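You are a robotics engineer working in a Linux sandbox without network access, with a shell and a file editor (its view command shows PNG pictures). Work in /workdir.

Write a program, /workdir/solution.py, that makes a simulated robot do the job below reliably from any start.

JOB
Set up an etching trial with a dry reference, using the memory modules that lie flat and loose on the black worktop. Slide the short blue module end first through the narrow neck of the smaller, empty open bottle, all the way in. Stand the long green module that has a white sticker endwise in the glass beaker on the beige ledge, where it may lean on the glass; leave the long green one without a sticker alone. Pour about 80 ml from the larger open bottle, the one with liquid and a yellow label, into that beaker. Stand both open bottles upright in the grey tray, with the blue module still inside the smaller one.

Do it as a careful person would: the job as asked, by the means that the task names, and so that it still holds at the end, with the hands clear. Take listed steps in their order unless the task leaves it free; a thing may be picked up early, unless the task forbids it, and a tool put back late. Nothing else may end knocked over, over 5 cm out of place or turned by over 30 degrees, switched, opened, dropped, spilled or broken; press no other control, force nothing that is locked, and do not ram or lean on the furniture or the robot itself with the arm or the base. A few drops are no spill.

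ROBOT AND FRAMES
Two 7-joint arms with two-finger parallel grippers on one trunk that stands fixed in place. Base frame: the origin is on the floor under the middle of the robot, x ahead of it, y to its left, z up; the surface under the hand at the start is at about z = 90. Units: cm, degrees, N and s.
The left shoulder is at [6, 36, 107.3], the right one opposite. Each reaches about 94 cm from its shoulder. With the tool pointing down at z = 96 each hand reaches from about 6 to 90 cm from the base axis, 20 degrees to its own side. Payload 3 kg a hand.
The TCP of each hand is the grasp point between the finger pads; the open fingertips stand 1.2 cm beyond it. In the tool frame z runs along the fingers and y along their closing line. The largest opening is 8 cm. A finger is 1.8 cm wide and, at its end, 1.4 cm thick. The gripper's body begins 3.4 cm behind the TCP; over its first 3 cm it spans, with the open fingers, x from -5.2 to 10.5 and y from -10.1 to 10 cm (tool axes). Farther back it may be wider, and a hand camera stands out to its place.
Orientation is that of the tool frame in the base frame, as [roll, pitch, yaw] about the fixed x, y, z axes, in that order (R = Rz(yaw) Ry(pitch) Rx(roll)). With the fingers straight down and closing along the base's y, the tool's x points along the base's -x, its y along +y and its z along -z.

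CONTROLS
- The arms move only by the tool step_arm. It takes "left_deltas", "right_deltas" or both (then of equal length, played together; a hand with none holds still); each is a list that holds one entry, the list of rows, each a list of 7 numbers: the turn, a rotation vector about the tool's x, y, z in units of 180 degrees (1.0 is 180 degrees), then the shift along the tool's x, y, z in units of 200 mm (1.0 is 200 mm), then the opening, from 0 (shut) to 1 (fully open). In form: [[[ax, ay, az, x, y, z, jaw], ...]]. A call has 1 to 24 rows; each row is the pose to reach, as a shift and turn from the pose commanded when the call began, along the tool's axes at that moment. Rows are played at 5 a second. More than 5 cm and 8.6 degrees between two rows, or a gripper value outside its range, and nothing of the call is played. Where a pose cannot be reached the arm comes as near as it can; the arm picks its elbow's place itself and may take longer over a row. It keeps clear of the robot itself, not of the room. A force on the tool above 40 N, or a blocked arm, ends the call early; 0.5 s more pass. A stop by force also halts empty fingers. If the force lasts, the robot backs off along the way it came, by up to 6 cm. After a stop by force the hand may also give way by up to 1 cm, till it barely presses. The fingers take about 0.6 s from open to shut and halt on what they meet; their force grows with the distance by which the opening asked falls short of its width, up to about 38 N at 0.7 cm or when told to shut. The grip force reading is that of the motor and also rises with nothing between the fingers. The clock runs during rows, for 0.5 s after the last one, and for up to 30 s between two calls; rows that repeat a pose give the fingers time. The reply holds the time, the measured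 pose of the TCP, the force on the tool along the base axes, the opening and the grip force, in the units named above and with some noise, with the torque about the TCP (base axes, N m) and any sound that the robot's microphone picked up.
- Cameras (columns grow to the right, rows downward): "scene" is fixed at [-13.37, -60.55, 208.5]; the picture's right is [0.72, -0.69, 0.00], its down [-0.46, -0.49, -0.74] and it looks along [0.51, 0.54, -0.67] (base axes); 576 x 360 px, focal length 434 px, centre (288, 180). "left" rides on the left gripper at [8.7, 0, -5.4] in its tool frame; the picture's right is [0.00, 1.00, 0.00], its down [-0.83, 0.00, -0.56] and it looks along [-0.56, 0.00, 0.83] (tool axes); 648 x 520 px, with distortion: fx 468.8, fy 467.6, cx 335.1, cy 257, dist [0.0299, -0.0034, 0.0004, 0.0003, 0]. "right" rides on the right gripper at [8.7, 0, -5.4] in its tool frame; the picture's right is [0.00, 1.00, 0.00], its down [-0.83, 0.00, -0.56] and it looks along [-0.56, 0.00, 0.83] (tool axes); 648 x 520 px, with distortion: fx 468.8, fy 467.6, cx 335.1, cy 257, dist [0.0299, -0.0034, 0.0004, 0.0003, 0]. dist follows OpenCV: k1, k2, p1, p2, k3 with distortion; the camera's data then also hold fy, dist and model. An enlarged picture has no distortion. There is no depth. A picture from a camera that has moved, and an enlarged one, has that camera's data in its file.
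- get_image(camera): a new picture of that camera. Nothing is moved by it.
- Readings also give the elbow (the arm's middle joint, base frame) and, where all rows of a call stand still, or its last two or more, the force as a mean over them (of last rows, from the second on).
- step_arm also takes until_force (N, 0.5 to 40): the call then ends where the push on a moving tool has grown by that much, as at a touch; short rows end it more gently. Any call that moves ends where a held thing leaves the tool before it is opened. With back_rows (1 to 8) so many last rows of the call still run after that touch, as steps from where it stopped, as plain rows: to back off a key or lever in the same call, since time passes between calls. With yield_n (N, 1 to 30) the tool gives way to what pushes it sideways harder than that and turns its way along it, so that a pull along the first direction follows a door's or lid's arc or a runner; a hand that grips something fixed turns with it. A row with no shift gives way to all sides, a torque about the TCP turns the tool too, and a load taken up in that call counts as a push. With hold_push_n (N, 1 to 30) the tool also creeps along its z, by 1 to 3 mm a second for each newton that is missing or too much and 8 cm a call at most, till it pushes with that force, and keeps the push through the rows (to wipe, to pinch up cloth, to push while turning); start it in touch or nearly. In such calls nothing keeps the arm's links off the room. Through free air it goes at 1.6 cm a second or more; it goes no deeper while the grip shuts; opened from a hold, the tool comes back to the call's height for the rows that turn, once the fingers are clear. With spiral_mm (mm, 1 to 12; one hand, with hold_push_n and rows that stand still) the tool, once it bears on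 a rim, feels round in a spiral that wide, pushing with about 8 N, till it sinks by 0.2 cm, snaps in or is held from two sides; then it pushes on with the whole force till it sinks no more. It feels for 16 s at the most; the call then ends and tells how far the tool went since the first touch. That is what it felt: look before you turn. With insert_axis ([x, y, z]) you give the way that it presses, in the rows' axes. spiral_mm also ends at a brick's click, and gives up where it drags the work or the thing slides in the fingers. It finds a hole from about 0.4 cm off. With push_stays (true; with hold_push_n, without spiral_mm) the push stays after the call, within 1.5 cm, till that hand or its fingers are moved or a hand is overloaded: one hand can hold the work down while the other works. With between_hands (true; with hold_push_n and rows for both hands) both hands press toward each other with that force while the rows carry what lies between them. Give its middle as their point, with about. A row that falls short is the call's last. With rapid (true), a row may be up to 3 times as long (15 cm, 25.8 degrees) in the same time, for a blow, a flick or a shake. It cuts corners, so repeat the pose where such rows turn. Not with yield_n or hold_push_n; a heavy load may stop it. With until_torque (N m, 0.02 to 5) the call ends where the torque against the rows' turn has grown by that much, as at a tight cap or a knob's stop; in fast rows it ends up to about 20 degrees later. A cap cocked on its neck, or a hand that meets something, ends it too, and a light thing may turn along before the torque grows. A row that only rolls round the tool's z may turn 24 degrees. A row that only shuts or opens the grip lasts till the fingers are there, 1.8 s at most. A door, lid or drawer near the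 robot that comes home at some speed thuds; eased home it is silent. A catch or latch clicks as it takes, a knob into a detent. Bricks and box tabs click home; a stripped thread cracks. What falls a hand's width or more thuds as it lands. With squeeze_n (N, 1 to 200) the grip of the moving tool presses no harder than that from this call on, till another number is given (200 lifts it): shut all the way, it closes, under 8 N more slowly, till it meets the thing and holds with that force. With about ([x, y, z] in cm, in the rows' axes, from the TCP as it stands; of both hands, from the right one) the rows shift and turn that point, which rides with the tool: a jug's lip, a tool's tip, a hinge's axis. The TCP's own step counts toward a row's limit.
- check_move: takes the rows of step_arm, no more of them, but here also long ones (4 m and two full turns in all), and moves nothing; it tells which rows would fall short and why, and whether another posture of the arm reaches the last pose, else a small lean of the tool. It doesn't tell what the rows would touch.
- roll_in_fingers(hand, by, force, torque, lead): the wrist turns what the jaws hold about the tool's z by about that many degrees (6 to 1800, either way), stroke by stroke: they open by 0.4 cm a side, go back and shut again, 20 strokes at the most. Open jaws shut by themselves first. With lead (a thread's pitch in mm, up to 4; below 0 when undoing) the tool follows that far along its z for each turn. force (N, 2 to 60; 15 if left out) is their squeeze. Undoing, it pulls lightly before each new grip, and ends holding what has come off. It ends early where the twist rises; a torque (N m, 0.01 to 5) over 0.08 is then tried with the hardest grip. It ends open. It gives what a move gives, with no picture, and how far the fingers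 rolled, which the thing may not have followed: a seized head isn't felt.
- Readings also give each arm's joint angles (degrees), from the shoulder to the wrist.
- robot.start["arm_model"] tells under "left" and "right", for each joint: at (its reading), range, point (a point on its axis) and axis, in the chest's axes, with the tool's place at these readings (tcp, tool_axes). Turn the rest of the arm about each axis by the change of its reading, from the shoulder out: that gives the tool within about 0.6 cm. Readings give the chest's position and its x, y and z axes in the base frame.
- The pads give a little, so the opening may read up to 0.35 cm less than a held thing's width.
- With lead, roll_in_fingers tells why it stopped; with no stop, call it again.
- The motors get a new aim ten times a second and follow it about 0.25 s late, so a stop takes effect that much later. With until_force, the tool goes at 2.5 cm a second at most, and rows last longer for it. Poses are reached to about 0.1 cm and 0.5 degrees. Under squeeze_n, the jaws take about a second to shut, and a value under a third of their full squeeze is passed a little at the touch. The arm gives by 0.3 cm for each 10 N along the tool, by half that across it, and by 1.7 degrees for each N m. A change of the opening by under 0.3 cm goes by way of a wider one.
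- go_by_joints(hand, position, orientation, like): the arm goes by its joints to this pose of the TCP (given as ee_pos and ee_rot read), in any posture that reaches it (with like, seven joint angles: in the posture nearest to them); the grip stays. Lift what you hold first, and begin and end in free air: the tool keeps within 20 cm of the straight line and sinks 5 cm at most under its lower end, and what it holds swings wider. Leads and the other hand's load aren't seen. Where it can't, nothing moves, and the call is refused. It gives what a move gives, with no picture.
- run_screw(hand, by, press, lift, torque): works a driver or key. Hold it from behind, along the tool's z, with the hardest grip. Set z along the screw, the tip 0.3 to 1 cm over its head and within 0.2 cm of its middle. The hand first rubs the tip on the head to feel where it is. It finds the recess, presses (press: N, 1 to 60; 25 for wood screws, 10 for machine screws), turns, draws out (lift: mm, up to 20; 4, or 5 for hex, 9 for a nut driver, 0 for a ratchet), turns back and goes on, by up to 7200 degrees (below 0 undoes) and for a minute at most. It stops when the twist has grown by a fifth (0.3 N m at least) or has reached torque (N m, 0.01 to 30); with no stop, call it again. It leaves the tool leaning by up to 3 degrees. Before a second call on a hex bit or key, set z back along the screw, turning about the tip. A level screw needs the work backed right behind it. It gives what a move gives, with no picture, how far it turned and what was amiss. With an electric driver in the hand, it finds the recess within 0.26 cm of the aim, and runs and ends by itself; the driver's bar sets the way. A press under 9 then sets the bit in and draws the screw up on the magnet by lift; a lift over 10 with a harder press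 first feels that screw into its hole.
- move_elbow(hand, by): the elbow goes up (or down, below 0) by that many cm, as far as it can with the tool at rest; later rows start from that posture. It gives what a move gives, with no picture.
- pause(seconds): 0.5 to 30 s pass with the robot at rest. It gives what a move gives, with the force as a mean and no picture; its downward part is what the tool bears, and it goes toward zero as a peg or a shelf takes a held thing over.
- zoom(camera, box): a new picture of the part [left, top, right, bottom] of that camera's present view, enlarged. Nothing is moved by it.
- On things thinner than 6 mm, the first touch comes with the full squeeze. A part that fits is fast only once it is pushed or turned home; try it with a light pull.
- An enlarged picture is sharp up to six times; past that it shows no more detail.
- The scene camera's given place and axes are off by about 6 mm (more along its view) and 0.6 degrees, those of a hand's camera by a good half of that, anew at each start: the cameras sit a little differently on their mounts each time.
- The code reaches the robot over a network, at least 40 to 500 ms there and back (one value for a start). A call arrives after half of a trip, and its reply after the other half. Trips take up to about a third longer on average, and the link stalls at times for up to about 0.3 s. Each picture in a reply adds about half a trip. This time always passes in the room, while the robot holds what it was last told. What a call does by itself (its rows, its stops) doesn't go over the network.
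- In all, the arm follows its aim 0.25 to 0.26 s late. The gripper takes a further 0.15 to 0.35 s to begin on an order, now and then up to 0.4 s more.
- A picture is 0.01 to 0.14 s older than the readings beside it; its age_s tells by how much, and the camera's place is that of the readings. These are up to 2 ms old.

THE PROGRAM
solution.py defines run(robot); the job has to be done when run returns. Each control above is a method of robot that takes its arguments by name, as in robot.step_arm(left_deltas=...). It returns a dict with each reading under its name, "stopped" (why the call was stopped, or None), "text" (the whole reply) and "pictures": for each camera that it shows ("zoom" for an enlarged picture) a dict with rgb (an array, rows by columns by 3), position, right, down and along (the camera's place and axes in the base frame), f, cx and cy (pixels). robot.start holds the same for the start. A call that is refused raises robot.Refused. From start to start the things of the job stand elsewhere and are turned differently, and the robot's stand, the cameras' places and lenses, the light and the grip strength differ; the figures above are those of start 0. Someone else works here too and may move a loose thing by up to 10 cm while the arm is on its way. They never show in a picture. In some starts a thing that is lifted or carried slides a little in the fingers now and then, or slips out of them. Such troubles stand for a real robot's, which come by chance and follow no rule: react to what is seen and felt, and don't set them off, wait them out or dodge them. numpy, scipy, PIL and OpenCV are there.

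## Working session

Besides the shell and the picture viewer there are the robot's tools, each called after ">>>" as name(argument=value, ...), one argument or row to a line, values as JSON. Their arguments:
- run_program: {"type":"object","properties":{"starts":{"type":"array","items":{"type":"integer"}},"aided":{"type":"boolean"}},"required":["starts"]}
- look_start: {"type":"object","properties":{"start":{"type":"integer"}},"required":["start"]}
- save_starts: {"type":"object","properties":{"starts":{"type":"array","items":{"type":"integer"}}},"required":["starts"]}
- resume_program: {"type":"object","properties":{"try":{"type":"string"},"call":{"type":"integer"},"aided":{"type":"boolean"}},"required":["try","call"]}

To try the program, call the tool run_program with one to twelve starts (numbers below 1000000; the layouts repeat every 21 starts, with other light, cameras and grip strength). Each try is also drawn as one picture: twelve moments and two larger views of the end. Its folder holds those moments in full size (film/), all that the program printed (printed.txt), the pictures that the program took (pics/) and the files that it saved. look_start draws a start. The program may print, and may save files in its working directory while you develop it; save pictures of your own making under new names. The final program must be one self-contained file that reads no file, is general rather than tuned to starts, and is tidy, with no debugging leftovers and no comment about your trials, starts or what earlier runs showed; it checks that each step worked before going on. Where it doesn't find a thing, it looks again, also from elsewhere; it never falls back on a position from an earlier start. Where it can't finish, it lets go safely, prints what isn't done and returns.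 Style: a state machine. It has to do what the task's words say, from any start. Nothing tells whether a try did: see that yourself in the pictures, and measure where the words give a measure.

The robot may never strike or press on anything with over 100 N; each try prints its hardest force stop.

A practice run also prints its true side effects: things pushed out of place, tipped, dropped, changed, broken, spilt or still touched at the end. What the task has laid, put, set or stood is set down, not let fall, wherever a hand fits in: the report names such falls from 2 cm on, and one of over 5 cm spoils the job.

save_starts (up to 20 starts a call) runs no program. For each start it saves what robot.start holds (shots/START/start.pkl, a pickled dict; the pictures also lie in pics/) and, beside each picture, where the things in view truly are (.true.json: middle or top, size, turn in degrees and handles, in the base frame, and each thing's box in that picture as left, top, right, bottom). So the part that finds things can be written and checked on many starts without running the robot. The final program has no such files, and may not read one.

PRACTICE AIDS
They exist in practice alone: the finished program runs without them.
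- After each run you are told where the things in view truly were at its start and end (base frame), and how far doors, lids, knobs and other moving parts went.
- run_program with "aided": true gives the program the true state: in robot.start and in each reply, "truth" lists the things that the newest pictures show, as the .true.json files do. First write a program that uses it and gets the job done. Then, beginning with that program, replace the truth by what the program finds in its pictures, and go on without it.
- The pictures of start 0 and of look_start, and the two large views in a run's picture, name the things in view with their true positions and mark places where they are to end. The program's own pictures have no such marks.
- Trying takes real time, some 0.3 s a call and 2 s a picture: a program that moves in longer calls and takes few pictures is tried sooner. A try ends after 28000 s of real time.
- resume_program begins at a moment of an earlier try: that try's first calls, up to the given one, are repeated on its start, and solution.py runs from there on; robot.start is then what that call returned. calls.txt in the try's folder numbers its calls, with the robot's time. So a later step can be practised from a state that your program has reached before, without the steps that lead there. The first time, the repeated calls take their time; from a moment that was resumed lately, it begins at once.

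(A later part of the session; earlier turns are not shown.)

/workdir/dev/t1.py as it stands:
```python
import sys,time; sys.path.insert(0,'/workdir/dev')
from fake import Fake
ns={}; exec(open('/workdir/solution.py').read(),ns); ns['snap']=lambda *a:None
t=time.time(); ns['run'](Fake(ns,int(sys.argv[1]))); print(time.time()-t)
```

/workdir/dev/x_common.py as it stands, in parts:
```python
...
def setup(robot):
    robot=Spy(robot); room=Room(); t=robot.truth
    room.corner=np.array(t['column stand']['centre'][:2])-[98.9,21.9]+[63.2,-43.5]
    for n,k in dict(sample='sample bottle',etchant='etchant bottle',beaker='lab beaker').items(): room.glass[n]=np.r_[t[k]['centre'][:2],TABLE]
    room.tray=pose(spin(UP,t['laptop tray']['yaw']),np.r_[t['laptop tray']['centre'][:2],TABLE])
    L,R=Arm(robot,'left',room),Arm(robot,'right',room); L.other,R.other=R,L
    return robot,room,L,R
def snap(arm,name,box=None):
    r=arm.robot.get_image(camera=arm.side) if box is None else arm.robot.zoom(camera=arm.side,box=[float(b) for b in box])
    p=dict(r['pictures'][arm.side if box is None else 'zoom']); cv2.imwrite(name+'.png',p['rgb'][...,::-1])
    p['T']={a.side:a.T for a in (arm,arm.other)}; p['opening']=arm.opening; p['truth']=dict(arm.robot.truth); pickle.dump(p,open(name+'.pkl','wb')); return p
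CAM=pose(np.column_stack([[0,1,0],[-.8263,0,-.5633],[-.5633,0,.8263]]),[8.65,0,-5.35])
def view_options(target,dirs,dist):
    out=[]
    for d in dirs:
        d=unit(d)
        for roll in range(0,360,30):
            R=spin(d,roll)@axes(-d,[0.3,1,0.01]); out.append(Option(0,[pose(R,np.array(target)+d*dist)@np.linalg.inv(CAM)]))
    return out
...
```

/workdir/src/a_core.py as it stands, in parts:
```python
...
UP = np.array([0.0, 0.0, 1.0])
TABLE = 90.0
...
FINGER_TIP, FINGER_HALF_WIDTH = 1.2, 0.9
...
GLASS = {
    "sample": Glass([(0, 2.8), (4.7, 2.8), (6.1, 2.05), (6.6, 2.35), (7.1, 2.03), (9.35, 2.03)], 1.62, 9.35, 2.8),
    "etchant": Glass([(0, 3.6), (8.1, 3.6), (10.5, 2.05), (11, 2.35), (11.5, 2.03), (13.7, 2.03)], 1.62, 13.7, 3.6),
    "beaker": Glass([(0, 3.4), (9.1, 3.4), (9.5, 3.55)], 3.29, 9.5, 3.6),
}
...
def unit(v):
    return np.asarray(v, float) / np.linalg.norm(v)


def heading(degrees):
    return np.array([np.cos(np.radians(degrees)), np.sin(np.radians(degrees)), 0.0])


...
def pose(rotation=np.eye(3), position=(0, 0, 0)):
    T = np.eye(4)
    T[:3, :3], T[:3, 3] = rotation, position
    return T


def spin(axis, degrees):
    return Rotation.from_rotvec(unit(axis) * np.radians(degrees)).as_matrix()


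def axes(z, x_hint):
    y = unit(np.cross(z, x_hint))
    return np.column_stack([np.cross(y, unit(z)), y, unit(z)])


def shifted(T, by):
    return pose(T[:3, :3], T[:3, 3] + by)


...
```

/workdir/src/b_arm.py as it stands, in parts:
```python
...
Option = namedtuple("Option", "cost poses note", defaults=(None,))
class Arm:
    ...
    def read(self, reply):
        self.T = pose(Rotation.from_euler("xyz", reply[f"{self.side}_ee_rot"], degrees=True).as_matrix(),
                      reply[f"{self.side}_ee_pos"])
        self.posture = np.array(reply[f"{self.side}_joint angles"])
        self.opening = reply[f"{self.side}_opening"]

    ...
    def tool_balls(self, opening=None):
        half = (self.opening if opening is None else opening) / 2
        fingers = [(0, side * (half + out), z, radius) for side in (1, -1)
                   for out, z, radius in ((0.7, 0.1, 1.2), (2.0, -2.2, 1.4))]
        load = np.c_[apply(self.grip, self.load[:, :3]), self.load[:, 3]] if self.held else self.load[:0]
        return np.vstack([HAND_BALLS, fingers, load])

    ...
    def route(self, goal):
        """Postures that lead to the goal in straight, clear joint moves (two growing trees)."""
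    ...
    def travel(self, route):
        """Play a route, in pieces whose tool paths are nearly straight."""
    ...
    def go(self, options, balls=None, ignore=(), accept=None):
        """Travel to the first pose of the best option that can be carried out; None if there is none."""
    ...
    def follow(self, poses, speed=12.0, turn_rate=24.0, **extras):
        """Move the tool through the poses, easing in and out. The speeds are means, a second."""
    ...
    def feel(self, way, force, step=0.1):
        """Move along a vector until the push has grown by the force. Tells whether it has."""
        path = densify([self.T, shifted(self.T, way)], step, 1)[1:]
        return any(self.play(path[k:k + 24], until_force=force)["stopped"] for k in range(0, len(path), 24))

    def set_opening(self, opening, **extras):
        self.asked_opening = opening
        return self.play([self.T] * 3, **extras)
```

View /workdir/viz/a.png

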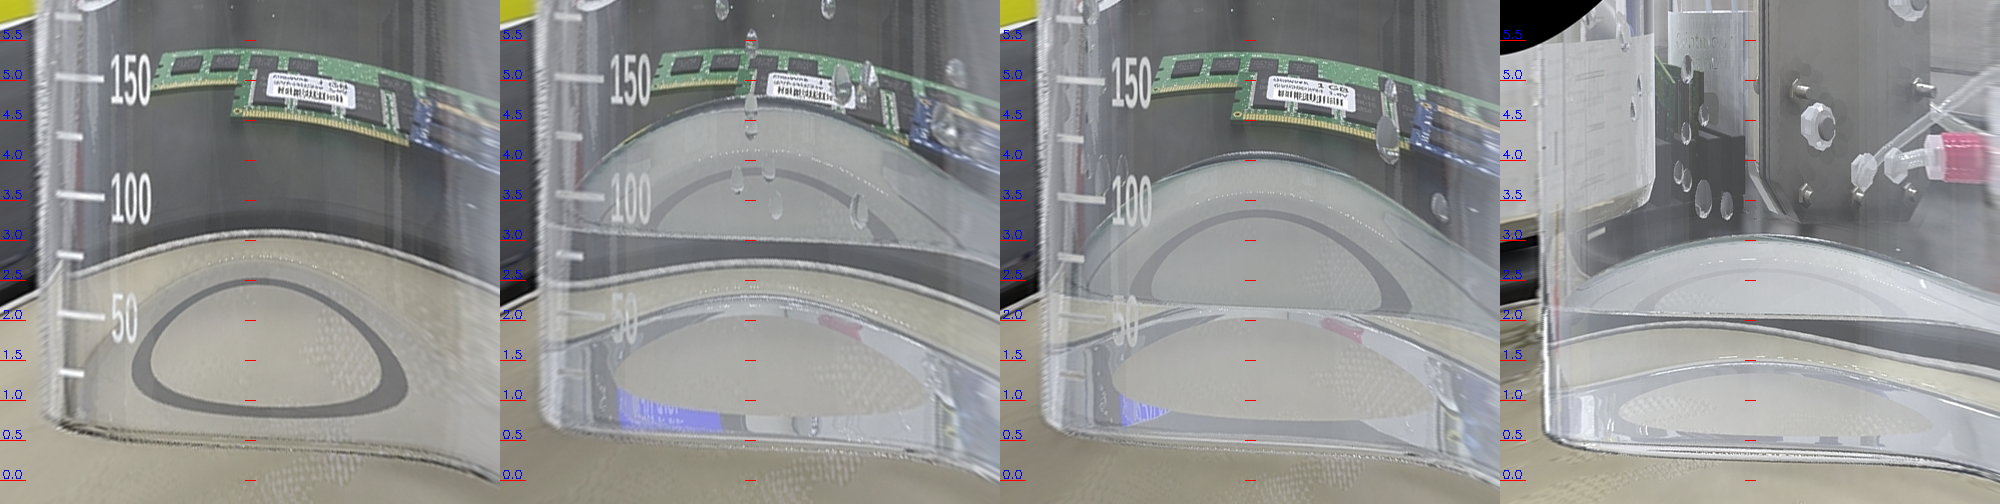

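```bash
cd /workdir; cat > dev/x5.py <<'EOF'

def module_grasp(centre,d,L,tilt,s):
    c,sn=np.cos(np.radians(tilt)),np.sin(np.radians(tilt))
    R=axes(d*sn-UP*c,d*c+UP*sn)
    corner=np.array(centre)-d*(L/2-s)
    return pose(R,corner-R@[-FINGER_HALF_WIDTH,0,FINGER_TIP])
def station(eye,target,rolls):
    d=unit(np.array(target,float)-eye)
    return [Option(0,[pose(spin(d,r)@axes(d,[0,1,0]),eye)@np.linalg.inv(CAM)]) for r in rolls]
def run(robot):
    robot,room,L,R=setup(robot); t=robot.truth
    for a,y in ((L,24),(R,-24)):
        print(a.go(station([45,y,148],[45,y,90],(0,180))) is not None)
    snap(L,'sv_L'); snap(R,'sv_R')
    for a,y in ((L,45),(R,-40)):
        print(a.go(station([30,y,140],[50,y*.3,90],range(0,360,30))) is not None)
    snap(L,'pk_L'); snap(R,'pk_R'); park={a.side:a.posture for a in (L,R)}
    names=dict(sample='sample bottle',etchant='etchant bottle',beaker='lab beaker')
    rng=np.random.default_rng(int(robot.start['left_ee_pos'][0]*100))
    for a,ns in ((L,['etchant','beaker']),(R,['sample'])):
        for n in ns:
            top=room.glass[n]+UP*GLASS[n].height
            a.go(view_options(top+np.r_[rng.normal(0,.7,2),0],[UP],18)); snap(a,n+'_top')
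            for m,k in names.items(): room.glass[m]=np.r_[t[k]['centre'][:2],TABLE]
            a.go(view_options(top,[heading(h)*.45+UP for h in rng.uniform(0,360,4)],18)); snap(a,n+'_obl')
        if a is L:
            L.go(view_options(room.tray[:3,3],[UP,*[heading(h)*.4+UP for h in range(0,360,60)]],38)); snap(L,'tray')
            L.travel(L.route(park['left']))
    b=t['laptop memory module']; d=heading(b['yaw'])
    G=module_grasp([*b['centre'][:2],90.45],d,6.76,45,0.9)
    o=R.go([Option(0,[shifted(G,UP*10-d*2),shifted(G,UP*3),G])],R.tool_balls(4.4)); snap(R,'hover')
    b=t['laptop memory module']; d=heading(b['yaw']); G=module_grasp([*b['centre'][:2],90.45],d,6.76,45,0.9)
    R.asked_opening=4.4
    R.follow([shifted(G,UP*3)]); snap(R,'pre')
    R.follow([shifted(G,UP*.5)])
    print('touch',R.feel(-UP*1.0,2.0,0.04), R.T[:3,3]-G[:3,3])
    R.set_opening(0)
    R.follow([shifted(R.T,UP*1.5)],speed=2); snap(R,'lift')
    R.follow([shifted(R.T,UP*8)]); snap(R,'up')
    print(t['laptop memory module'],t['memory module'])
EOF
cat src/a_core.py src/b_arm.py dev/x_common.py dev/x5.py > solution.py; for s in 0 1 2 3 4 5 6 7 8 9 10 11; do python dev/t1.py $s 2>&1 | grep -v "^[0-9]* \(step\|go_\)" | cut -c1-60 | tr '\n' ' '; echo; done; python dev/t1.py 6 | cut -c1-150
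```

```text
True True True True touch False [ 0.   0.  -0.5] {'name': 'laptop memory module', 'centre': [68.6, -5.7, 90.5 3.285949230194092 
True True True True touch False [ 0.   0.  -0.5] {'name': 'laptop memory module', 'centre': [58.6, -10.7, 90. 3.9401190280914307 
True True True True touch False [ 0.   0.  -0.5] {'name': 'laptop memory module', 'centre': [58.6, -10.7, 90. 3.8639655113220215 
True True True True touch False [ 0.   0.  -0.5] {'name': 'laptop memory module', 'centre': [58.6, -5.7, 90.5 4.1751415729522705 
True True True True touch False [ 0.   0.  -0.5] {'name': 'laptop memory module', 'centre': [58.6, -20.7, 90. 4.39811110496521 
True True True True touch False [ 0.   0.  -0.5] {'name': 'laptop memory module', 'centre': [63.6, -0.7, 90.5 4.341459512710571 
True True True True touch False [ 0.   0.  -0.5] {'name': 'laptop memory module', 'centre': [78.6, -10.7, 90. 3.7026145458221436 
True True True True Traceback (most recent call last):   File "/workdir/dev/t1.py", line 4, in <module>     t=time.time(); ns['run'](Fake(ns,int(sys.argv[1]))); pri                    ~~~~~~~~~^^^^^^^^^^^^^^^^^^^^^^^^^^^   File "<string>", line 522, in run   File "<string>", line 426, in follow   File "<string>", line 417, in play   File "<string>", line 289, in call   File "<string>", line 461, in f   File "/workdir/dev/fake.py", line 26, in step_arm     q=s.chain[h].track(s.q[h],P); assert q is not None,'stal                                          ^^^^^^^^^^^^^ AssertionError: stall 
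True True True True touch False [ 0.   0.  -0.5] {'name': 'laptop memory module', 'centre': [63.6, -0.7, 90.5 4.31282377243042 
True True True True touch False [ 0.   0.  -0.5] {'name': 'laptop memory module', 'centre': [58.6, -10.7, 90. 4.601810693740845 
True True True True touch False [ 0.   0.  -0.5] {'name': 'laptop memory module', 'centre': [63.6, -0.7, 90.5 4.180044174194336 
True True True True touch False [ 0.   0.  -0.5] {'name': 'laptop memory module', 'centre': [58.6, -0.7, 90.5 4.305073499679565 
1 go_by_joints left {} t 2  [40.87, 24.0, 138.71] F [0, 0, 0] [0, 0, 0] open 8.0 0 q [46, -47, -10, 123, -28, 76, -143] 
True
2 go_by_joints right {} t 4  [40.87, -24.0, 138.71] F [0, 0, 0] [0, 0, 0] open 8.0 0 q [46, -47, -10, 123, -28, 76, -143] 
True
3 go_by_joints left {} t 6  [32.2, 36.74, 134.49] F [0, 0, 0] [0, 0, 0] open 8.0 0 q [-4, -60, 2, 131, -1, 87, -92] 
True
4 go_by_joints right {} t 8  [32.35, -32.05, 134.12] F [0, 0, 0] [0, 0, 0] open 8.0 0 q [-7, -61, 10, 131, 2, 87, -89] 
True
5 go_by_joints left {} t 10  [47.35, 20.31, 112.41] F [0, 0, 0] [0, 0, 0] open 8.0 0 q [13, -27, 16, 142, -31, 56, -92] 
6 go_by_joints left {} t 12  [50.1, 22.69, 113.24] F [0, 0, 0] [0, 0, 0] open 8.0 0 q [18, -21, 2, 134, -13, 61, -80] 
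7 go_by_joints left {} t 14  [60.36, 23.36, 108.21] F [0, 0, 0] [0, 0, 0] open 8.0 0 q [-6, -5, 26, 128, -40, 47, -92] 
8 go_by_joints left {} t 16  [64.08, 23.4, 108.97] F [0, 0, 0] [0, 0, 0] open 8.0 0 q [6, 9, 11, 105, -18, 71, -113] 
9 go_by_joints left {} t 18  [56.78, -5.65, 118.71] F [0, 0, 0] [0, 0, 0] open 8.0 0 q [18, 8, 30, 100, -39, 61, -104] 
10 go_by_joints left {} t 20  [32.2, 36.74, 134.49] F [0, 0, 0] [0, 0, 0] open 8.0 0 q [-4, -60, 2, 131, -1, 87, -92] 
11 go_by_joints right {} t 22  [50.34, -36.15, 108.06] F [0, 0, 0] [0, 0, 0] open 8.0 0 q [2, -19, 9, 141, -36, 62, -74] 
12 go_by_joints right {} t 24  [52.33, -38.58, 108.97] F [0, 0, 0] [0, 0, 0] open 8.0 0 q [5, -15, -4, 132, -13, 64, -95] 
13 go_by_joints right {} t 26  [77.15, -15.16, 101.93] F [0, 0, 0] [0, 0, 0] open 8.0 0 q [20, 30, -12, 93, 62, 52, 81] 
14 step_arm right {} t 27.5  [77.77, -13.26, 94.94] F [0, 0, 0] [0, 0, 0] open 4.4 0 q [20, 37, -10, 91, 67, 48, 76] 
15 step_arm right {} t 28.6  [77.77, -13.26, 92.43] F [0, 0, 0] [0, 0, 0] open 4.4 0 q [19, 39, -9, 90, 68, 47, 73] 
16 step_arm right {'until_force': 2.0} t 33.9  [77.77, -13.26, 91.47] F [0, 0, 0] [0, 0, 0] open 4.4 0 q [19, 40, -9, 90, 69, 47, 73] 
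17 step_arm right {'until_force': 2.0} t 34.6  [77.77, -13.26, 91.43] F [0, 0, 0] [0, 0, 0] open 4.4 0 q [19, 40, -9, 90, 69, 47, 73] 
touch False [ 0.   0.  -0.5]
18 step_arm right {} t 35.7  [77.77, -13.26, 91.43] F [0, 0, 0] [0, 0, 0] open 0.0 0 q [19, 40, -9, 90, 69, 47, 73] 
19 step_arm right {} t 37.2  [77.77, -13.26, 92.93] F [0, 0, 0] [0, 0, 0] open 0.0 0 q [20, 39, -9, 91, 68, 47, 74] 
20 step_arm right {} t 38.7  [77.77, -13.26, 100.93] F [0, 0, 0] [0, 0, 0] open 0.0 0 q [21, 32, -12, 90, 63, 51, 81] 
{'name': 'laptop memory module', 'centre': [78.6, -10.7, 90.5], 'size': [6.8, 3.0, 0.3], 'yaw': 72.0, 'tilt': 2, 'foot_top_z': [90.2, 90.7], 'box': [4
3.1740567684173584
```

```bash
cd /workdir; python dev/t1.py 7 2>&1 | cut -c1-150 | tail -22 | head -12; sed -n 518,523p solution.py
```

```text
5 go_by_joints left {} t 10  [41.12, 20.97, 112.41] F [0, 0, 0] [0, 0, 0] open 8.0 0 q [20, -26, 17, 139, -26, 79, -65] 
6 go_by_joints left {} t 12  [45.09, 24.19, 113.03] F [0, 0, 0] [0, 0, 0] open 8.0 0 q [9, -15, 10, 123, -3, 90, -62] 
7 go_by_joints left {} t 14  [50.26, 13.62, 108.21] F [0, 0, 0] [0, 0, 0] open 8.0 0 q [21, -12, 15, 134, -37, 56, -80] 
8 go_by_joints left {} t 16  [50.28, 11.26, 107.61] F [0, 0, 0] [0, 0, 0] open 8.0 0 q [23, -8, 17, 132, -43, 60, -113] 
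9 go_by_joints left {} t 18  [36.88, 5.15, 118.71] F [0, 0, 0] [0, 0, 0] open 8.0 0 q [25, -35, 26, 139, -18, 57, -110] 
10 go_by_joints left {} t 20  [32.2, 36.74, 134.49] F [0, 0, 0] [0, 0, 0] open 8.0 0 q [-9, -61, 4, 131, 2, 87, -95] 
11 go_by_joints right {} t 22  [51.93, -15.43, 108.06] F [0, 0, 0] [0, 0, 0] open 8.0 0 q [12, -11, 21, 133, -37, 56, -80] 
12 go_by_joints right {} t 24  [52.93, -20.64, 108.82] F [0, 0, 0] [0, 0, 0] open 8.0 0 q [19, -16, 1, 138, -11, 45, -101] 
13 step_arm right {} t 27.3  [57.88, -14.42, 101.85] F [0, 0, 0] [0, 0, 0] open 4.4 0 q [45, -2, -19, 142, 36, 7, -196] 
Traceback (most recent call last):
  File "/workdir/dev/t1.py", line 4, in <module>
    t=time.time(); ns['run'](Fake(ns,int(sys.argv[1]))); print(time.time()-t)
```

```bash
cd /workdir; python - <<'EOF'
s=open('dev/x5.py').read()
s=s.replace("""    G=module_grasp([*b['centre'][:2],90.45],d,6.76,45,0.9)
    o=R.go([Option(0,[shifted(G,UP*10-d*2),shifted(G,UP*3),G])],R.tool_balls(4.4)); snap(R,'hover')
    b=t['laptop memory module']; d=heading(b['yaw']); G=module_grasp([*b['centre'][:2],90.45],d,6.76,45,0.9)
""","""    Gs={k:module_grasp([*b['centre'][:2],90.45],d,6.76,k,0.8) for k in (50,45,40,35,30,25)}
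    o=R.go([Option(abs(k-45)/10,[shifted(G,UP*10-d*2),shifted(G,UP*3),G],k) for k,G in Gs.items()],R.tool_balls(4.4)); print('tilt',o.note); snap(R,'hover')
    b=t['laptop memory module']; d=heading(b['yaw']); G=module_grasp([*b['centre'][:2],90.45],d,6.76,o.note,0.8)
""")
open('dev/x5.py','w').write(s)
EOF
cat src/a_core.py src/b_arm.py dev/x_common.py dev/x5.py > solution.py; for s in $(seq 0 20); do python dev/t1.py $s 2>&1 | grep -v "^[0-9]* \(step\|go_\)" | cut -c1-30 | tr '\n' ' '; echo; done
```

```text
True True True True tilt 45 touch False [-0.01 -0.   -0.5  {'name': 'laptop memory module 3.542462110519409 
True True True True tilt 45 touch False [-0.01 -0.   -0.5  {'name': 'laptop memory module 4.350192308425903 
True True True True tilt 45 touch False [-0.01 -0.   -0.5  {'name': 'laptop memory module 4.145948648452759 
True True True True tilt 45 touch False [-0.01 -0.   -0.5  {'name': 'laptop memory module 4.350598335266113 
True True True True tilt 45 touch False [-0.01 -0.   -0.5  {'name': 'laptop memory module 3.806931972503662 
True True True True tilt 45 touch False [-0.01 -0.   -0.5  {'name': 'laptop memory module 4.664709806442261 
True True True True tilt 45 touch False [-0.01 -0.   -0.5  {'name': 'laptop memory module 3.3341755867004395 
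True True True True tilt 35 touch False [ 0.    0.01 -0.5  {'name': 'laptop memory module 4.517369747161865 
True True True True tilt 45 touch False [-0.01 -0.   -0.5  {'name': 'laptop memory module 3.9024484157562256 
True True True True tilt 45 touch False [-0.01 -0.   -0.5  {'name': 'laptop memory module 3.9918529987335205 
True True True True tilt 45 touch False [-0.01 -0.   -0.5  {'name': 'laptop memory module 4.110868453979492 
True True True True tilt 45 touch False [-0.01 -0.   -0.5  {'name': 'laptop memory module 4.37993860244751 
True True True True tilt 45 touch False [-0.01 -0.   -0.5  {'name': 'laptop memory module 3.929471015930176 
True True True True tilt 45 touch False [-0.01 -0.   -0.5  {'name': 'laptop memory module 4.320032119750977 
True True True True tilt 45 touch False [-0.01 -0.   -0.5  {'name': 'laptop memory module 4.461729526519775 
True True True True tilt 45 touch False [-0.01 -0.   -0.5  {'name': 'laptop memory module 3.863455057144165 
True True True True tilt 45 touch False [-0.01 -0.   -0.5  {'name': 'laptop memory module 4.192504644393921 
True True True True tilt 45 touch False [-0.01 -0.   -0.5  {'name': 'laptop memory module 4.339261770248413 
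True True True True tilt 30 touch False [ 0.   0.  -0.5] {'name': 'laptop memory module 4.4967334270477295 
True True True True tilt 45 touch False [-0.01 -0.   -0.5  {'name': 'laptop memory module 3.913743734359741 
True True True True tilt 45 touch False [-0.01 -0.   -0.5  {'name': 'laptop memory module 4.172027826309204 
```

>>> run_program(
  starts=[1,2,3,4,5,6,7,8,9,10,11,12],
  aided=true,
)

```text
start 1: the program crashed; ended at 31 s after 19 calls; force stops 0; side effects: none; picture: runs/011_start1/film.png
truly, at the start (base frame, cm): laptop memory module middle [58.6, -10.7, 90.5], turned 72.0 degrees; sample bottle top [35.1, -22.0, 90.4], turned 43.0 degrees; column stand middle [88.9, 16.9, 118.0], turned -90.0 degrees; memory module middle [60.1, -9.0, 90.2], turned -99.0 degrees; etchant bottle middle [31.7, 20.1, 96.8], turned -165.0 degrees; lab beaker middle [44.8, 19.0, 94.7], turned -91.0 degrees; laptop tray middle [27.8, 0.8, 91.6], turned 89.0 degrees; sample bottle middle [35.1, -22.0, 94.7], turned 43.0 degrees; bluish PTFE tubing middle [71.9, 21.5, 105.7]; luer collar middle [74.6, 19.6, 108.0], turned -150.0 degrees; luer socket middle [75.1, 18.7, 108.1], turned -150.0 degrees; white vent plug middle [70.0, 20.0, 101.4], turned -90.0 degrees; white vent plug middle [70.8, 14.8, 103.4], turned -90.0 degrees; bluish PTFE tubing middle [72.9, 11.7, 105.7]; blue ported cap middle [71.4, 20.0, 96.6], turned -90.0 degrees; bluish PTFE tubing middle [75.6, 16.7, 104.7]
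truly, at the end (base frame, cm): laptop memory module middle [58.6, -10.7, 90.5], turned 72.0 degrees; sample bottle top [35.1, -22.0, 90.4], turned 43.0 degrees; column stand middle [88.9, 16.9, 118.0], turned -90.0 degrees; memory module middle [60.1, -9.0, 90.2], turned -99.0 degrees; beaker top [44.8, 18.8, 90.4], turned -91.0 degrees; etchant bottle middle [31.7, 20.1, 96.8], turned -165.0 degrees; lab beaker middle [44.8, 19.0, 94.7], turned -91.0 degrees; laptop tray middle [27.8, 0.8, 91.6], turned 89.0 degrees; sample bottle middle [35.1, -22.0, 94.7], turned 43.0 degrees; pump plug middle [45.7, -52.7, 107.0], turned -90.0 degrees; thick silicone tubing middle [72.7, 2.4, 108.7]; flow cell middle [66.8, 7.2, 94.3], turned -112.0 degrees; thin PTFE tubing middle [68.2, 2.3, 97.2]; memory module middle [63.8, 19.0, 93.3], turned -116.0 degrees; white vent plug middle [70.8, 14.8, 103.4], turned -90.0 degrees; memory module middle [62.9, 22.1, 91.9], turned -116.0 degrees
truly, parts that move: pump speed dial turns from 0 (shut) to 270 (open) degrees: 129.6 at the start, 129.6 to 129.6 on the way, 129.6 at the end; pump power switch turns from -14 (shut) to 14 (open) degrees: 14 at the start, 14 to 14 on the way, 14 at the end
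amera': 'right'}
5 go_by_joints left {} t 13.1  [32.2, 36.7, 134.51] F [-0.7, 0.1, 0.2]  open 8.0 0.1 q [-14, -61, 6, 131, 5, 87, -98] 
True
6 go_by_joints right {} t 15.7  [32.38, -32.06, 134.09] F [0.3, 0.1, 0.0]  open 7.98 0.0 q [-13, -62, 12, 131, 6, 87, -93] 
True
7 get_image {'camera': 'left'}
8 get_image {'camera': 'right'}
9 go_by_joints left {} t 18.9  [30.14, 15.75, 112.35] F [-0.1, 0.0, 0.3]  open 8.0 0.1 q [26, -36, 26, 143, -15, 87, -58] 
10 get_image {'camera': 'left'}
11 go_by_joints left {} t 21.6  [34.36, 16.51, 112.27] F [0.4, -0.7, 0.1]  open 8.0 0.1 q [17, -20, 23, 129, -9, 99, -74] 
12 get_image {'camera': 'left'}
13 go_by_joints left {} t 23.8  [43.84, 14.05, 108.21] F [0.9, 0.4, 0.3]  open 8.0 0.0 q [20, -12, 22, 131, -27, 77, -56] 
14 get_image {'camera': 'left'}
15 go_by_joints left {} t 26.4  [43.88, 18.51, 109.08] F [0.3, 0.4, 0.5]  open 8.0 0.0 q [16, -23, 12, 139, -8, 66, -47] 
16 get_image {'camera': 'left'}
17 go_by_joints left {} t 29.7  [32.18, 6.28, 118.18] F [-0.2, 0.3, 0.9]  open 8.0 0.0 q [26, -24, 22, 124, 0, 90, -61] 
18 get_image {'camera': 'left'}
Traceback (most recent call last):
  File "solution.py", line 289, in call
    reply = getattr(self.robot, control)(**arguments)
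  File "solution.py", line 461, in f
    t=time.time(); s.n+=1; r=getattr(s.r,name)(**k); s.note(r)
                             ~~~~~~~~~~~~~~~~~^^^^^
Refused: it found no way there; nothing moved

The above exception was the direct cause of the following exception:

Traceback (most recent call last):
  File "solution.py", line 516, in run
    L.travel(L.route(park['left']))
    ~~~~~~~~^^^^^^^^^^^^^^^^^^^^^^^
  File "solution.py", line 391, in travel
    reply = self.call("go_by_joints", hand=self.side, position=T[:3, 3].tolist(), like=goal.tolist(),
  File "solution.py", line 291, in call
    raise Trouble(f"{control} was refused: {refusal}") from refusal
<run_path>.Trouble: go_by_joints was refused: it found no way there; nothing moved

start 2: the program crashed; ended at 5 s after 1 calls; force stops 0; side effects: none; picture: runs/011_start2/film.png
truly, at the start (base frame, cm): laptop memory module middle [58.6, -10.7, 90.5], turned 72.0 degrees; sample bottle top [46.9, -25.5, 90.4], turned 133.0 degrees; column stand middle [88.9, 16.9, 118.0], turned -90.0 degrees; memory module middle [60.1, -9.0, 90.2], turned -99.0 degrees; beaker top [40.2, 11.9, 90.4], turned -53.0 degrees; etchant bottle middle [27.1, 19.3, 96.8], turned 92.0 degrees; lab beaker middle [40.1, 12.0, 94.7], turned -53.0 degrees; laptop tray middle [29.4, -22.8, 91.6], turned 60.0 degrees; sample bottle middle [46.9, -25.5, 94.7], turned 133.0 degrees; luer socket middle [72.1, 0.2, 114.5], turned -91.0 degrees; luer collar middle [72.1, 0.5, 113.6], turned -91.0 degrees; pump plug middle [45.7, -52.7, 107.0], turned -90.0 degrees; thick silicone tubing middle [72.7, 2.4, 108.7]; thin PTFE tubing middle [74.5, -6.9, 115.4]; luer collar middle [71.8, 0.9, 105.6], turned -84.0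 degrees; luer socket middle [71.3, 0.7, 104.8], turned -84.0 degrees
truly, at the end (base frame, cm): laptop memory module middle [58.6, -10.7, 90.5], turned 72.0 degrees; sample bottle top [46.9, -25.5, 90.4], turned 133.0 degrees; column stand middle [88.9, 16.9, 118.0], turned -90.0 degrees; memory module middle [60.1, -9.0, 90.2], turned -99.0 degrees; beaker top [40.2, 11.9, 90.4], turned -53.0 degrees; etchant bottle middle [27.1, 19.3, 96.8], turned 92.0 degrees; lab beaker middle [40.1, 12.0, 94.7], turned -53.0 degrees; laptop tray middle [29.4, -22.8, 91.6], turned 60.0 degrees; sample bottle middle [46.9, -25.5, 94.7], turned 133.0 degrees; pump plug middle [45.7, -52.7, 107.0], turned -90.0 degrees; pump cord middle [67.8, -32.2, 91.8]; thick silicone tubing middle [74.6, -18.0, 102.3]; thin PTFE tubing middle [74.5, -6.9, 115.4]; pump speed dial middle [79.1, -15.5, 108.0], turned to 129.6 degrees (shut 0.0, open 270.0); thick silicone tubing middle [70.4, -11.9, 96.9]; white tube clamp middle [74.8, -11.9, 98.8], turned to -0.0 degrees (shut 0.0, open 60.0)
truly, parts that move: pump speed dial turns from 0 (shut) to 270 (open) degrees: 129.6 at the start, 129.6 to 129.6 on the way, 129.6 at the end; white tube clamp turns from 0 (shut) to 60 (open) degrees: -0 at the start, -0 to -0 on the way, -0 at the end
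1 go_by_joints left {} t 5.2  [40.85, 23.99, 138.66] F [0.3, -0.4, 0.2]  open 8.0 0.0 q [44, -47, -9, 123, -27, 76, -144] 
Traceback (most recent call last):
  File "solution.py", line 501, in run
    print(a.go(station([45,y,148],[45,y,90],(0,180))) is not None)
          ~~~~^^^^^^^^^^^^^^^^^^^^^^^^^^^^^^^^^^^^^^^
  File "solution.py", line 402, in go
    self.travel(route)
    ~~~~~~~~~~~^^^^^^^
  File "solution.py", line 395, in travel
    raise Trouble("the arm took another posture than planned")
<run_path>.Trouble: the arm took another posture than planned

start 3: the program crashed; ended at 32 s after 21 calls; force stops 0; side effects: none; picture: runs/011_start3/film.png
truly, at the start (base frame, cm): laptop memory module middle [58.6, -5.7, 90.5], turned 72.0 degrees; column stand middle [88.9, 21.9, 118.0], turned -90.0 degrees; memory module middle [60.1, -4.0, 90.2], turned -99.0 degrees; beaker top [41.9, -2.9, 90.4], turned 177.0 degrees; etchant bottle middle [40.7, 20.9, 96.8], turned -13.0 degrees; lab beaker middle [42.1, -2.9, 94.7], turned 177.0 degrees; laptop tray middle [27.4, -6.9, 91.6], turned 87.0 degrees; sample bottle middle [42.4, -27.1, 94.7], turned 135.0 degrees; pump plug middle [45.7, -47.7, 107.0], turned -90.0 degrees; luer socket middle [72.1, 5.3, 114.5], turned -91.0 degrees; luer collar middle [72.1, 5.5, 113.6], turned -91.0 degrees; thick silicone tubing middle [72.7, 7.4, 108.7]; thin PTFE tubing middle [79.6, 16.3, 116.0]; bluish PTFE tubing middle [72.9, 16.7, 105.7]; thin PTFE tubing middle [74.5, -1.9, 115.4]; luer socket middle [74.5, 14.4, 107.0], turned -145.0 degrees
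truly, at the end (base frame, cm): laptop memory module middle [58.6, -5.7, 90.5], turned 72.0 degrees; sample bottle top [42.4, -27.1, 90.4], turned 135.0 degrees; column stand middle [88.9, 21.9, 118.0], turned -90.0 degrees; memory module middle [60.1, -4.0, 90.2], turned -99.0 degrees; beaker top [41.9, -2.9, 90.4], turned 177.0 degrees; etchant bottle middle [40.7, 20.9, 96.8], turned -13.0 degrees; lab beaker middle [42.1, -2.9, 94.7], turned 177.0 degrees; laptop tray middle [27.4, -6.9, 91.6], turned 87.0 degrees; sample bottle middle [42.4, -27.1, 94.7], turned 135.0 degrees; pump plug middle [45.7, -47.7, 107.0], turned -90.0 degrees; memory module middle [63.3, -1.3, 90.1], turned -99.0 degrees; thin PTFE tubing middle [68.2, 7.3, 97.2]; thin PTFE tubing middle [74.5, -1.9, 115.4]
ght'}
7 go_by_joints left {} t 17.5  [32.15, 36.73, 134.53] F [0.6, 0.4, -1.1]  open 8.0 0.0 q [-2, -60, 2, 131, -2, 87, -91] 
True
8 go_by_joints right {} t 20.1  [32.32, -32.09, 134.12] F [-0.4, 0.5, 0.4]  open 8.01 0.2 q [-13, -62, 12, 131, 6, 87, -93] 
True
9 get_image {'camera': 'left'}
10 get_image {'camera': 'right'}
11 go_by_joints left {} t 22.6  [40.21, 16.23, 112.36] F [0.3, -0.2, -0.5]  open 8.0 0.1 q [26, -21, 16, 134, -26, 83, -59] 
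12 get_image {'camera': 'left'}
13 go_by_joints left {} t 25.0  [42.16, 20.79, 113.23] F [-1.0, 0.5, 0.3]  open 8.0 0.2 q [18, -21, 6, 130, -2, 85, -56] 
14 get_image {'camera': 'left'}
15 go_by_joints left {} t 26.9  [37.45, -3.32, 108.17] F [-0.3, 0.8, 0.1]  open 8.0 0.0 q [35, -13, 24, 135, -36, 51, -86] 
16 get_image {'camera': 'left'}
17 go_by_joints left {} t 29.2  [40.53, -2.09, 109.0] F [-0.6, -0.7, 0.1]  open 8.0 0.0 q [27, -12, 23, 131, -11, 52, -77] 
18 get_image {'camera': 'left'}
19 go_by_joints left {} t 31.7  [29.87, -0.33, 118.16] F [-0.3, -0.2, 0.3]  open 8.0 0.1 q [28, -28, 29, 129, -1, 73, -79] 
20 get_image {'camera': 'left'}
Traceback (most recent call last):
  File "solution.py", line 289, in call
    reply = getattr(self.robot, control)(**arguments)
  File "solution.py", line 461, in f
    t=time.time(); s.n+=1; r=getattr(s.r,name)(**k); s.note(r)
                             ~~~~~~~~~~~~~~~~~^^^^^
Refused: it found no way there; nothing moved

The above exception was the direct cause of the following exception:

Traceback (most recent call last):
  File "solution.py", line 516, in run
    L.travel(L.route(park['left']))
    ~~~~~~~~^^^^^^^^^^^^^^^^^^^^^^^
  File "solution.py", line 391, in travel
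    reply = self.call("go_by_joints", hand=self.side, position=T[:3, 3].tolist(), like=goal.tolist(),
  File "solution.py", line 291, in call
    raise Trouble(f"{control} was refused: {refusal}") from refusal
<run_path>.Trouble: go_by_joints was refused: it found no way there; nothing moved

start 4: the program ran to its end; ended at 51 s after 35 calls; force stops 0; side effects: laptop memory is still touched; picture: runs/011_start4/film.png
truly, at the start (base frame, cm): laptop memory module middle [58.6, -20.7, 90.5], turned 72.0 degrees; column stand middle [88.9, 6.9, 118.0], turned -90.0 degrees; memory module middle [60.1, -19.0, 90.2], turned -99.0 degrees; etchant bottle middle [27.7, 16.7, 96.8], turned 82.0 degrees; lab beaker middle [48.4, 6.6, 94.7], turned -59.0 degrees; laptop tray middle [29.6, -10.0, 91.6], turned -84.0 degrees; sample bottle middle [42.4, -19.4, 94.7], turned 66.0 degrees; bluish PTFE tubing middle [71.9, 11.5, 105.7]; luer collar middle [74.6, 9.6, 108.0], turned -150.0 degrees; luer socket middle [75.1, 8.7, 108.1], turned -150.0 degrees; thin PTFE tubing middle [74.5, -16.9, 115.4]; white vent plug middle [70.8, 4.8, 103.4], turned -90.0 degrees; white vent plug middle [70.0, 10.0, 101.4], turned -90.0 degrees; thin PTFE tubing middle [79.6, 1.3, 116.0]; bluish PTFE tubing middle [72.9, 1.7, 105.7]; luer socket middle [75.7, -24.1, 110.2], turned -86.0 degrees
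truly, at the end (base frame, cm): laptop memory module middle [58.6, -20.5, 99.9], turned 75.0 degrees; sample bottle top [42.4, -19.4, 90.4], turned 66.0 degrees; column stand middle [88.9, 6.9, 118.0], turned -90.0 degrees; memory module middle [59.7, -18.8, 90.2], turned -100.0 degrees; etchant bottle middle [27.7, 16.7, 96.8], turned 82.0 degrees; lab beaker middle [48.4, 6.6, 94.7], turned -59.0 degrees; laptop tray middle [29.6, -10.0, 91.6], turned -84.0 degrees; sample bottle middle [42.4, -19.4, 94.7], turned 66.0 degrees; thick silicone tubing middle [70.4, -21.9, 96.9]; memory module middle [63.3, -16.4, 90.1], turned -99.0 degrees; white tube clamp middle [74.8, -21.9, 98.8], turned to -0.0 degrees (shut 0.0, open 60.0); thick silicone tubing middle [71.9, -12.3, 93.7]; pump cord middle [67.8, -42.2, 91.8]; blue ported cap middle [74.3, -5.9, 97.6], turned -90.0 degrees; flow cell middle [66.8, -2.8, 94.3], turned -112.0 degrees; cell bottle middle [74.3, -5.9, 94.7], turned -90.0 degrees
truly, parts that move: pump speed dial turns from 0 (shut) to 270 (open) degrees: 129.6 at the start, 129.6 to 129.6 on the way, 129.6 at the end; pump power switch turns from -14 (shut) to 14 (open) degrees: 14 at the start, 14 to 14 on the way, 14 at the end; white tube clamp turns from 0 (shut) to 60 (open) degrees: -0 at the start, -0 to -0 on the way, -0 at the end
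0.5  [32.09, 14.42, 111.97] F [0.3, -1.1, 0.1]  open 8.0 0.1 q [25, -14, 13, 125, 2, 106, -45] 
13 get_image {'camera': 'left'}
14 go_by_joints left {} t 22.9  [49.88, 2.49, 108.2] F [0.4, 0.7, -0.7]  open 8.0 0.1 q [36, 19, 10, 90, -20, 101, -29] 
15 get_image {'camera': 'left'}
16 go_by_joints left {} t 25.1  [50.25, 6.34, 108.91] F [-0.9, 1.5, 0.5]  open 8.0 0.1 q [17, 7, 18, 104, -3, 85, -44] 
17 get_image {'camera': 'left'}
18 go_by_joints left {} t 27.6  [33.93, -4.5, 118.11] F [-0.6, 1.2, 0.2]  open 8.0 0.2 q [28, -5, 29, 105, -4, 92, -50] 
19 get_image {'camera': 'left'}
20 go_by_joints left {} t 29.7  [34.2, 37.22, 134.97] F [0.7, 0.1, -0.2]  open 8.0 0.0 q [-5, -46, 1, 118, 1, 102, -68] 
21 go_by_joints right {} t 31.6  [40.4, -16.66, 108.08] F [0.5, 1.2, 1.1]  open 8.02 0.1 q [21, -30, 20, 149, -29, 60, -80] 
22 get_image {'camera': 'right'}
23 go_by_joints right {} t 33.9  [43.41, -18.77, 108.91] F [-0.6, -0.3, 0.3]  open 8.02 0.0 q [16, -19, 11, 134, -6, 74, -74] 
24 get_image {'camera': 'right'}
25 go_by_joints right {} t 38.2  [57.14, -25.3, 101.93] F [-0.2, 0.3, 0.4]  open 8.02 0.0 q [0, -4, 3, 137, 62, 48, 66] 
tilt 45
26 get_image {'camera': 'right'}
27 step_arm right {} t 40.0  [57.7, -23.2, 95.0] F [-0.4, -0.9, 0.5]  open 4.41 0.0 q [2, 5, 4, 136, 71, 43, 57] 
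28 get_image {'camera': 'right'}
29 step_arm right {} t 41.4  [57.84, -23.42, 92.38] F [0.9, -0.2, -0.2]  open 4.41 0.1 q [2, 9, 5, 136, 74, 41, 52] 
30 step_arm right {'until_force': 2.0} t 45.2 STOP stopped in row 16 (right hand): the force on the tool changed by as much as was asked; the commanded pose now lies on the row's line, as far along as the tool got [57.8, -23.43, 91.89] F [0.4, 0.4, 0.7]  open 4.41 0.0 q [1, 10, 5, 136, 75, 41, 52] 
touch True [ 0.06 -0.07 -0.04]
31 step_arm right {} t 46.8  [57.79, -23.45, 91.9] F [0.2, -0.6, -0.3] [0.08, 0.16, 0.26] open 2.92 34.1 q [1, 10, 5, 136, 75, 41, 52] 
32 step_arm right {} t 48.4  [57.76, -23.46, 93.34] F [-0.5, 0.6, -0.3]  open 2.92 34.3 q [2, 8, 5, 136, 73, 42, 54] 
33 get_image {'camera': 'right'}
34 step_arm right {} t 50.2  [57.8, -23.44, 101.33] F [-0.1, -0.3, 0.7]  open 2.92 33.8 q [1, -2, 4, 136, 64, 46, 66] 
35 get_image {'camera': 'right'}
{'name': 'laptop memory module', 'centre': [58.6, -20.5, 99.9], 'size': [6.8, 3.0, 0.3], 'yaw': 75.0, 'tilt': 2, 'foot_top_z': [99.7, 100.1]} {'name': 'memory module', 'centre': [59.7, -18.8, 90.2], 'size': [13.3, 3.2, 0.3], 'yaw': -100.0, 'tilt': 2, 'foot_top_z': [90.0, 90.4]}

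start 5: the program crashed; ended at 10 s after 2 calls; force stops 0; side effects: none; picture: runs/011_start5/film.png
truly, at the start (base frame, cm): laptop memory module middle [63.6, -0.7, 90.5], turned 72.0 degrees; column stand middle [93.9, 26.9, 118.0], turned -90.0 degrees; memory module middle [65.1, 1.0, 90.2], turned -99.0 degrees; etchant bottle middle [39.5, 36.6, 96.8], turned -114.0 degrees; lab beaker middle [50.0, 7.7, 94.7], turned -131.0 degrees; laptop tray middle [35.2, 15.9, 91.6], turned -86.0 degrees; sample bottle middle [37.8, -15.8, 94.7], turned -35.0 degrees; bluish PTFE tubing middle [76.9, 31.5, 105.7]; luer collar middle [79.6, 29.6, 108.0], turned -150.0 degrees; white vent plug middle [75.0, 30.0, 101.4], turned -90.0 degrees; luer socket middle [80.1, 28.7, 108.1], turned -150.0 degrees; white vent plug middle [75.8, 24.8, 103.4], turned -90.0 degrees; blue ported cap middle [76.4, 30.0, 96.6], turned -90.0 degrees; memory module middle [68.8, 29.0, 93.3], turned -116.0 degrees; blue ported cap middle [76.7, 24.1, 97.6], turned -90.0 degrees; memory module middle [67.9, 32.1, 91.9], turned -116.0 degrees
truly, at the end (base frame, cm): laptop memory module middle [63.6, -0.7, 90.5], turned 72.0 degrees; sample bottle top [37.8, -15.8, 90.4], turned -35.0 degrees; column stand middle [93.9, 26.9, 118.0], turned -90.0 degrees; memory module middle [65.1, 1.0, 90.2], turned -99.0 degrees; lab beaker middle [50.0, 7.7, 94.7], turned -131.0 degrees; laptop tray middle [35.2, 15.9, 91.6], turned -86.0 degrees; sample bottle middle [37.8, -15.8, 94.7], turned -35.0 degrees; pump plug middle [50.7, -42.7, 107.0], turned -90.0 degrees
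truly, parts that move: pump speed dial turns from 0 (shut) to 270 (open) degrees: 129.6 at the start, 129.6 to 129.6 on the way, 129.6 at the end; pump power switch turns from -14 (shut) to 14 (open) degrees: 14 at the start, 14 to 14 on the way, 14 at the end; max key slides from 0 (shut) to 2 (open) mm: -0 at the start, -0 to -0 on the way, -0 at the end
1 go_by_joints left {} t 4.4  [40.86, 23.99, 138.69] F [0.3, 0.1, -1.2]  open 7.99 0.1 q [28, -46, -1, 124, -17, 72, -152] 
True
2 go_by_joints right {} t 9.5  [40.88, -24.05, 138.74] F [0.3, 0.2, 1.0]  open 8.0 0.0 q [38, -47, -6, 123, -23, 74, -147] 
Traceback (most recent call last):
  File "solution.py", line 501, in run
    print(a.go(station([45,y,148],[45,y,90],(0,180))) is not None)
          ~~~~^^^^^^^^^^^^^^^^^^^^^^^^^^^^^^^^^^^^^^^
  File "solution.py", line 402, in go
    self.travel(route)
    ~~~~~~~~~~~^^^^^^^
  File "solution.py", line 395, in travel
    raise Trouble("the arm took another posture than planned")
<run_path>.Trouble: the arm took another posture than planned

start 6: the program crashed; ended at 27 s after 19 calls; force stops 0; side effects: none; picture: runs/011_start6/film.png
truly, at the start (base frame, cm): laptop memory module middle [78.6, -10.7, 90.5], turned 72.0 degrees; sample bottle top [51.9, -38.9, 90.4], turned -86.0 degrees; column stand middle [108.9, 16.9, 118.0], turned -90.0 degrees; memory module middle [80.1, -9.0, 90.2], turned -99.0 degrees; etchant bottle middle [51.5, 22.7, 96.8], turned -79.0 degrees; lab beaker middle [63.3, 25.0, 94.7], turned -58.0 degrees; laptop tray middle [60.8, -4.7, 91.6], turned -165.0 degrees; sample bottle middle [51.9, -38.9, 94.7], turned -86.0 degrees; pump plug middle [65.7, -52.7, 107.0], turned -90.0 degrees
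truly, at the end (base frame, cm): laptop memory module middle [78.6, -10.7, 90.5], turned 72.0 degrees; column stand middle [108.9, 16.9, 118.0], turned -90.0 degrees; memory module middle [80.1, -9.0, 90.2], turned -99.0 degrees; beaker top [63.4, 24.9, 90.4], turned -58.0 degrees; etchant bottle middle [51.5, 22.7, 96.8], turned -79.0 degrees; lab beaker middle [63.3, 25.0, 94.7], turned -58.0 degrees; laptop tray middle [60.8, -4.7, 91.6], turned -165.0 degrees; sample bottle middle [51.9, -38.9, 94.7], turned -86.0 degrees; luer collar middle [91.8, 0.9, 105.6], turned -84.0 degrees; thin PTFE tubing middle [88.2, 2.3, 97.2]; memory module middle [83.3, -6.4, 90.1], turned -99.0 degrees; thick silicone tubing middle [90.4, -11.9, 96.9]; luer collar middle [93.2, -2.5, 100.7], turned -94.0 degrees; flow cell middle [86.8, 7.2, 94.3], turned -112.0 degrees; luer collar middle [95.4, 6.1, 107.8], turned -145.0 degrees; white vent plug middle [93.6, 5.3, 100.8], turned -90.0 degrees
}
5 go_by_joints left {} t 12.3  [32.2, 36.75, 134.53] F [-0.9, 0.6, -0.6]  open 8.01 0.1 q [-2, -60, 2, 131, -2, 87, -91] 
True
6 go_by_joints right {} t 14.9  [32.32, -32.02, 134.13] F [0.7, 0.7, -0.3]  open 8.0 0.0 q [-9, -61, 11, 131, 3, 87, -90] 
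True
7 get_image {'camera': 'left'}
8 get_image {'camera': 'right'}
9 go_by_joints left {} t 17.4  [47.37, 20.31, 112.35] F [-1.0, 0.5, -0.4]  open 8.01 0.0 q [14, -27, 16, 142, -31, 56, -92] 
10 get_image {'camera': 'left'}
11 go_by_joints left {} t 19.6  [50.11, 22.71, 113.25] F [-0.3, -0.2, 0.5]  open 8.01 0.2 q [18, -22, 2, 134, -13, 60, -80] 
12 get_image {'camera': 'left'}
13 go_by_joints left {} t 21.6  [60.37, 23.33, 108.19] F [-0.2, -1.0, -1.3]  open 8.01 0.1 q [-5, -5, 24, 128, -40, 47, -92] 
14 get_image {'camera': 'left'}
15 go_by_joints left {} t 23.9  [64.11, 23.39, 108.99] F [0.4, -0.6, -0.1]  open 8.01 0.1 q [6, 9, 12, 105, -19, 70, -113] 
16 get_image {'camera': 'left'}
17 go_by_joints left {} t 26.5  [56.71, -5.64, 118.72] F [-0.6, 0.1, -0.1]  open 8.01 0.1 q [23, 7, 25, 100, -38, 60, -105] 
18 get_image {'camera': 'left'}
Traceback (most recent call last):
  File "solution.py", line 289, in call
    reply = getattr(self.robot, control)(**arguments)
  File "solution.py", line 461, in f
    t=time.time(); s.n+=1; r=getattr(s.r,name)(**k); s.note(r)
                             ~~~~~~~~~~~~~~~~~^^^^^
Refused: it found no way there; nothing moved

The above exception was the direct cause of the following exception:

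Traceback (most recent call last):
  File "solution.py", line 516, in run
    L.travel(L.route(park['left']))
    ~~~~~~~~^^^^^^^^^^^^^^^^^^^^^^^
  File "solution.py", line 391, in travel
    reply = self.call("go_by_joints", hand=self.side, position=T[:3, 3].tolist(), like=goal.tolist(),
  File "solution.py", line 291, in call
    raise Trouble(f"{control} was refused: {refusal}") from refusal
<run_path>.Trouble: go_by_joints was refused: it found no way there; nothing moved

start 7: the program crashed; ended at 30 s after 19 calls; force stops 0; side effects: none; picture: runs/011_start7/film.png
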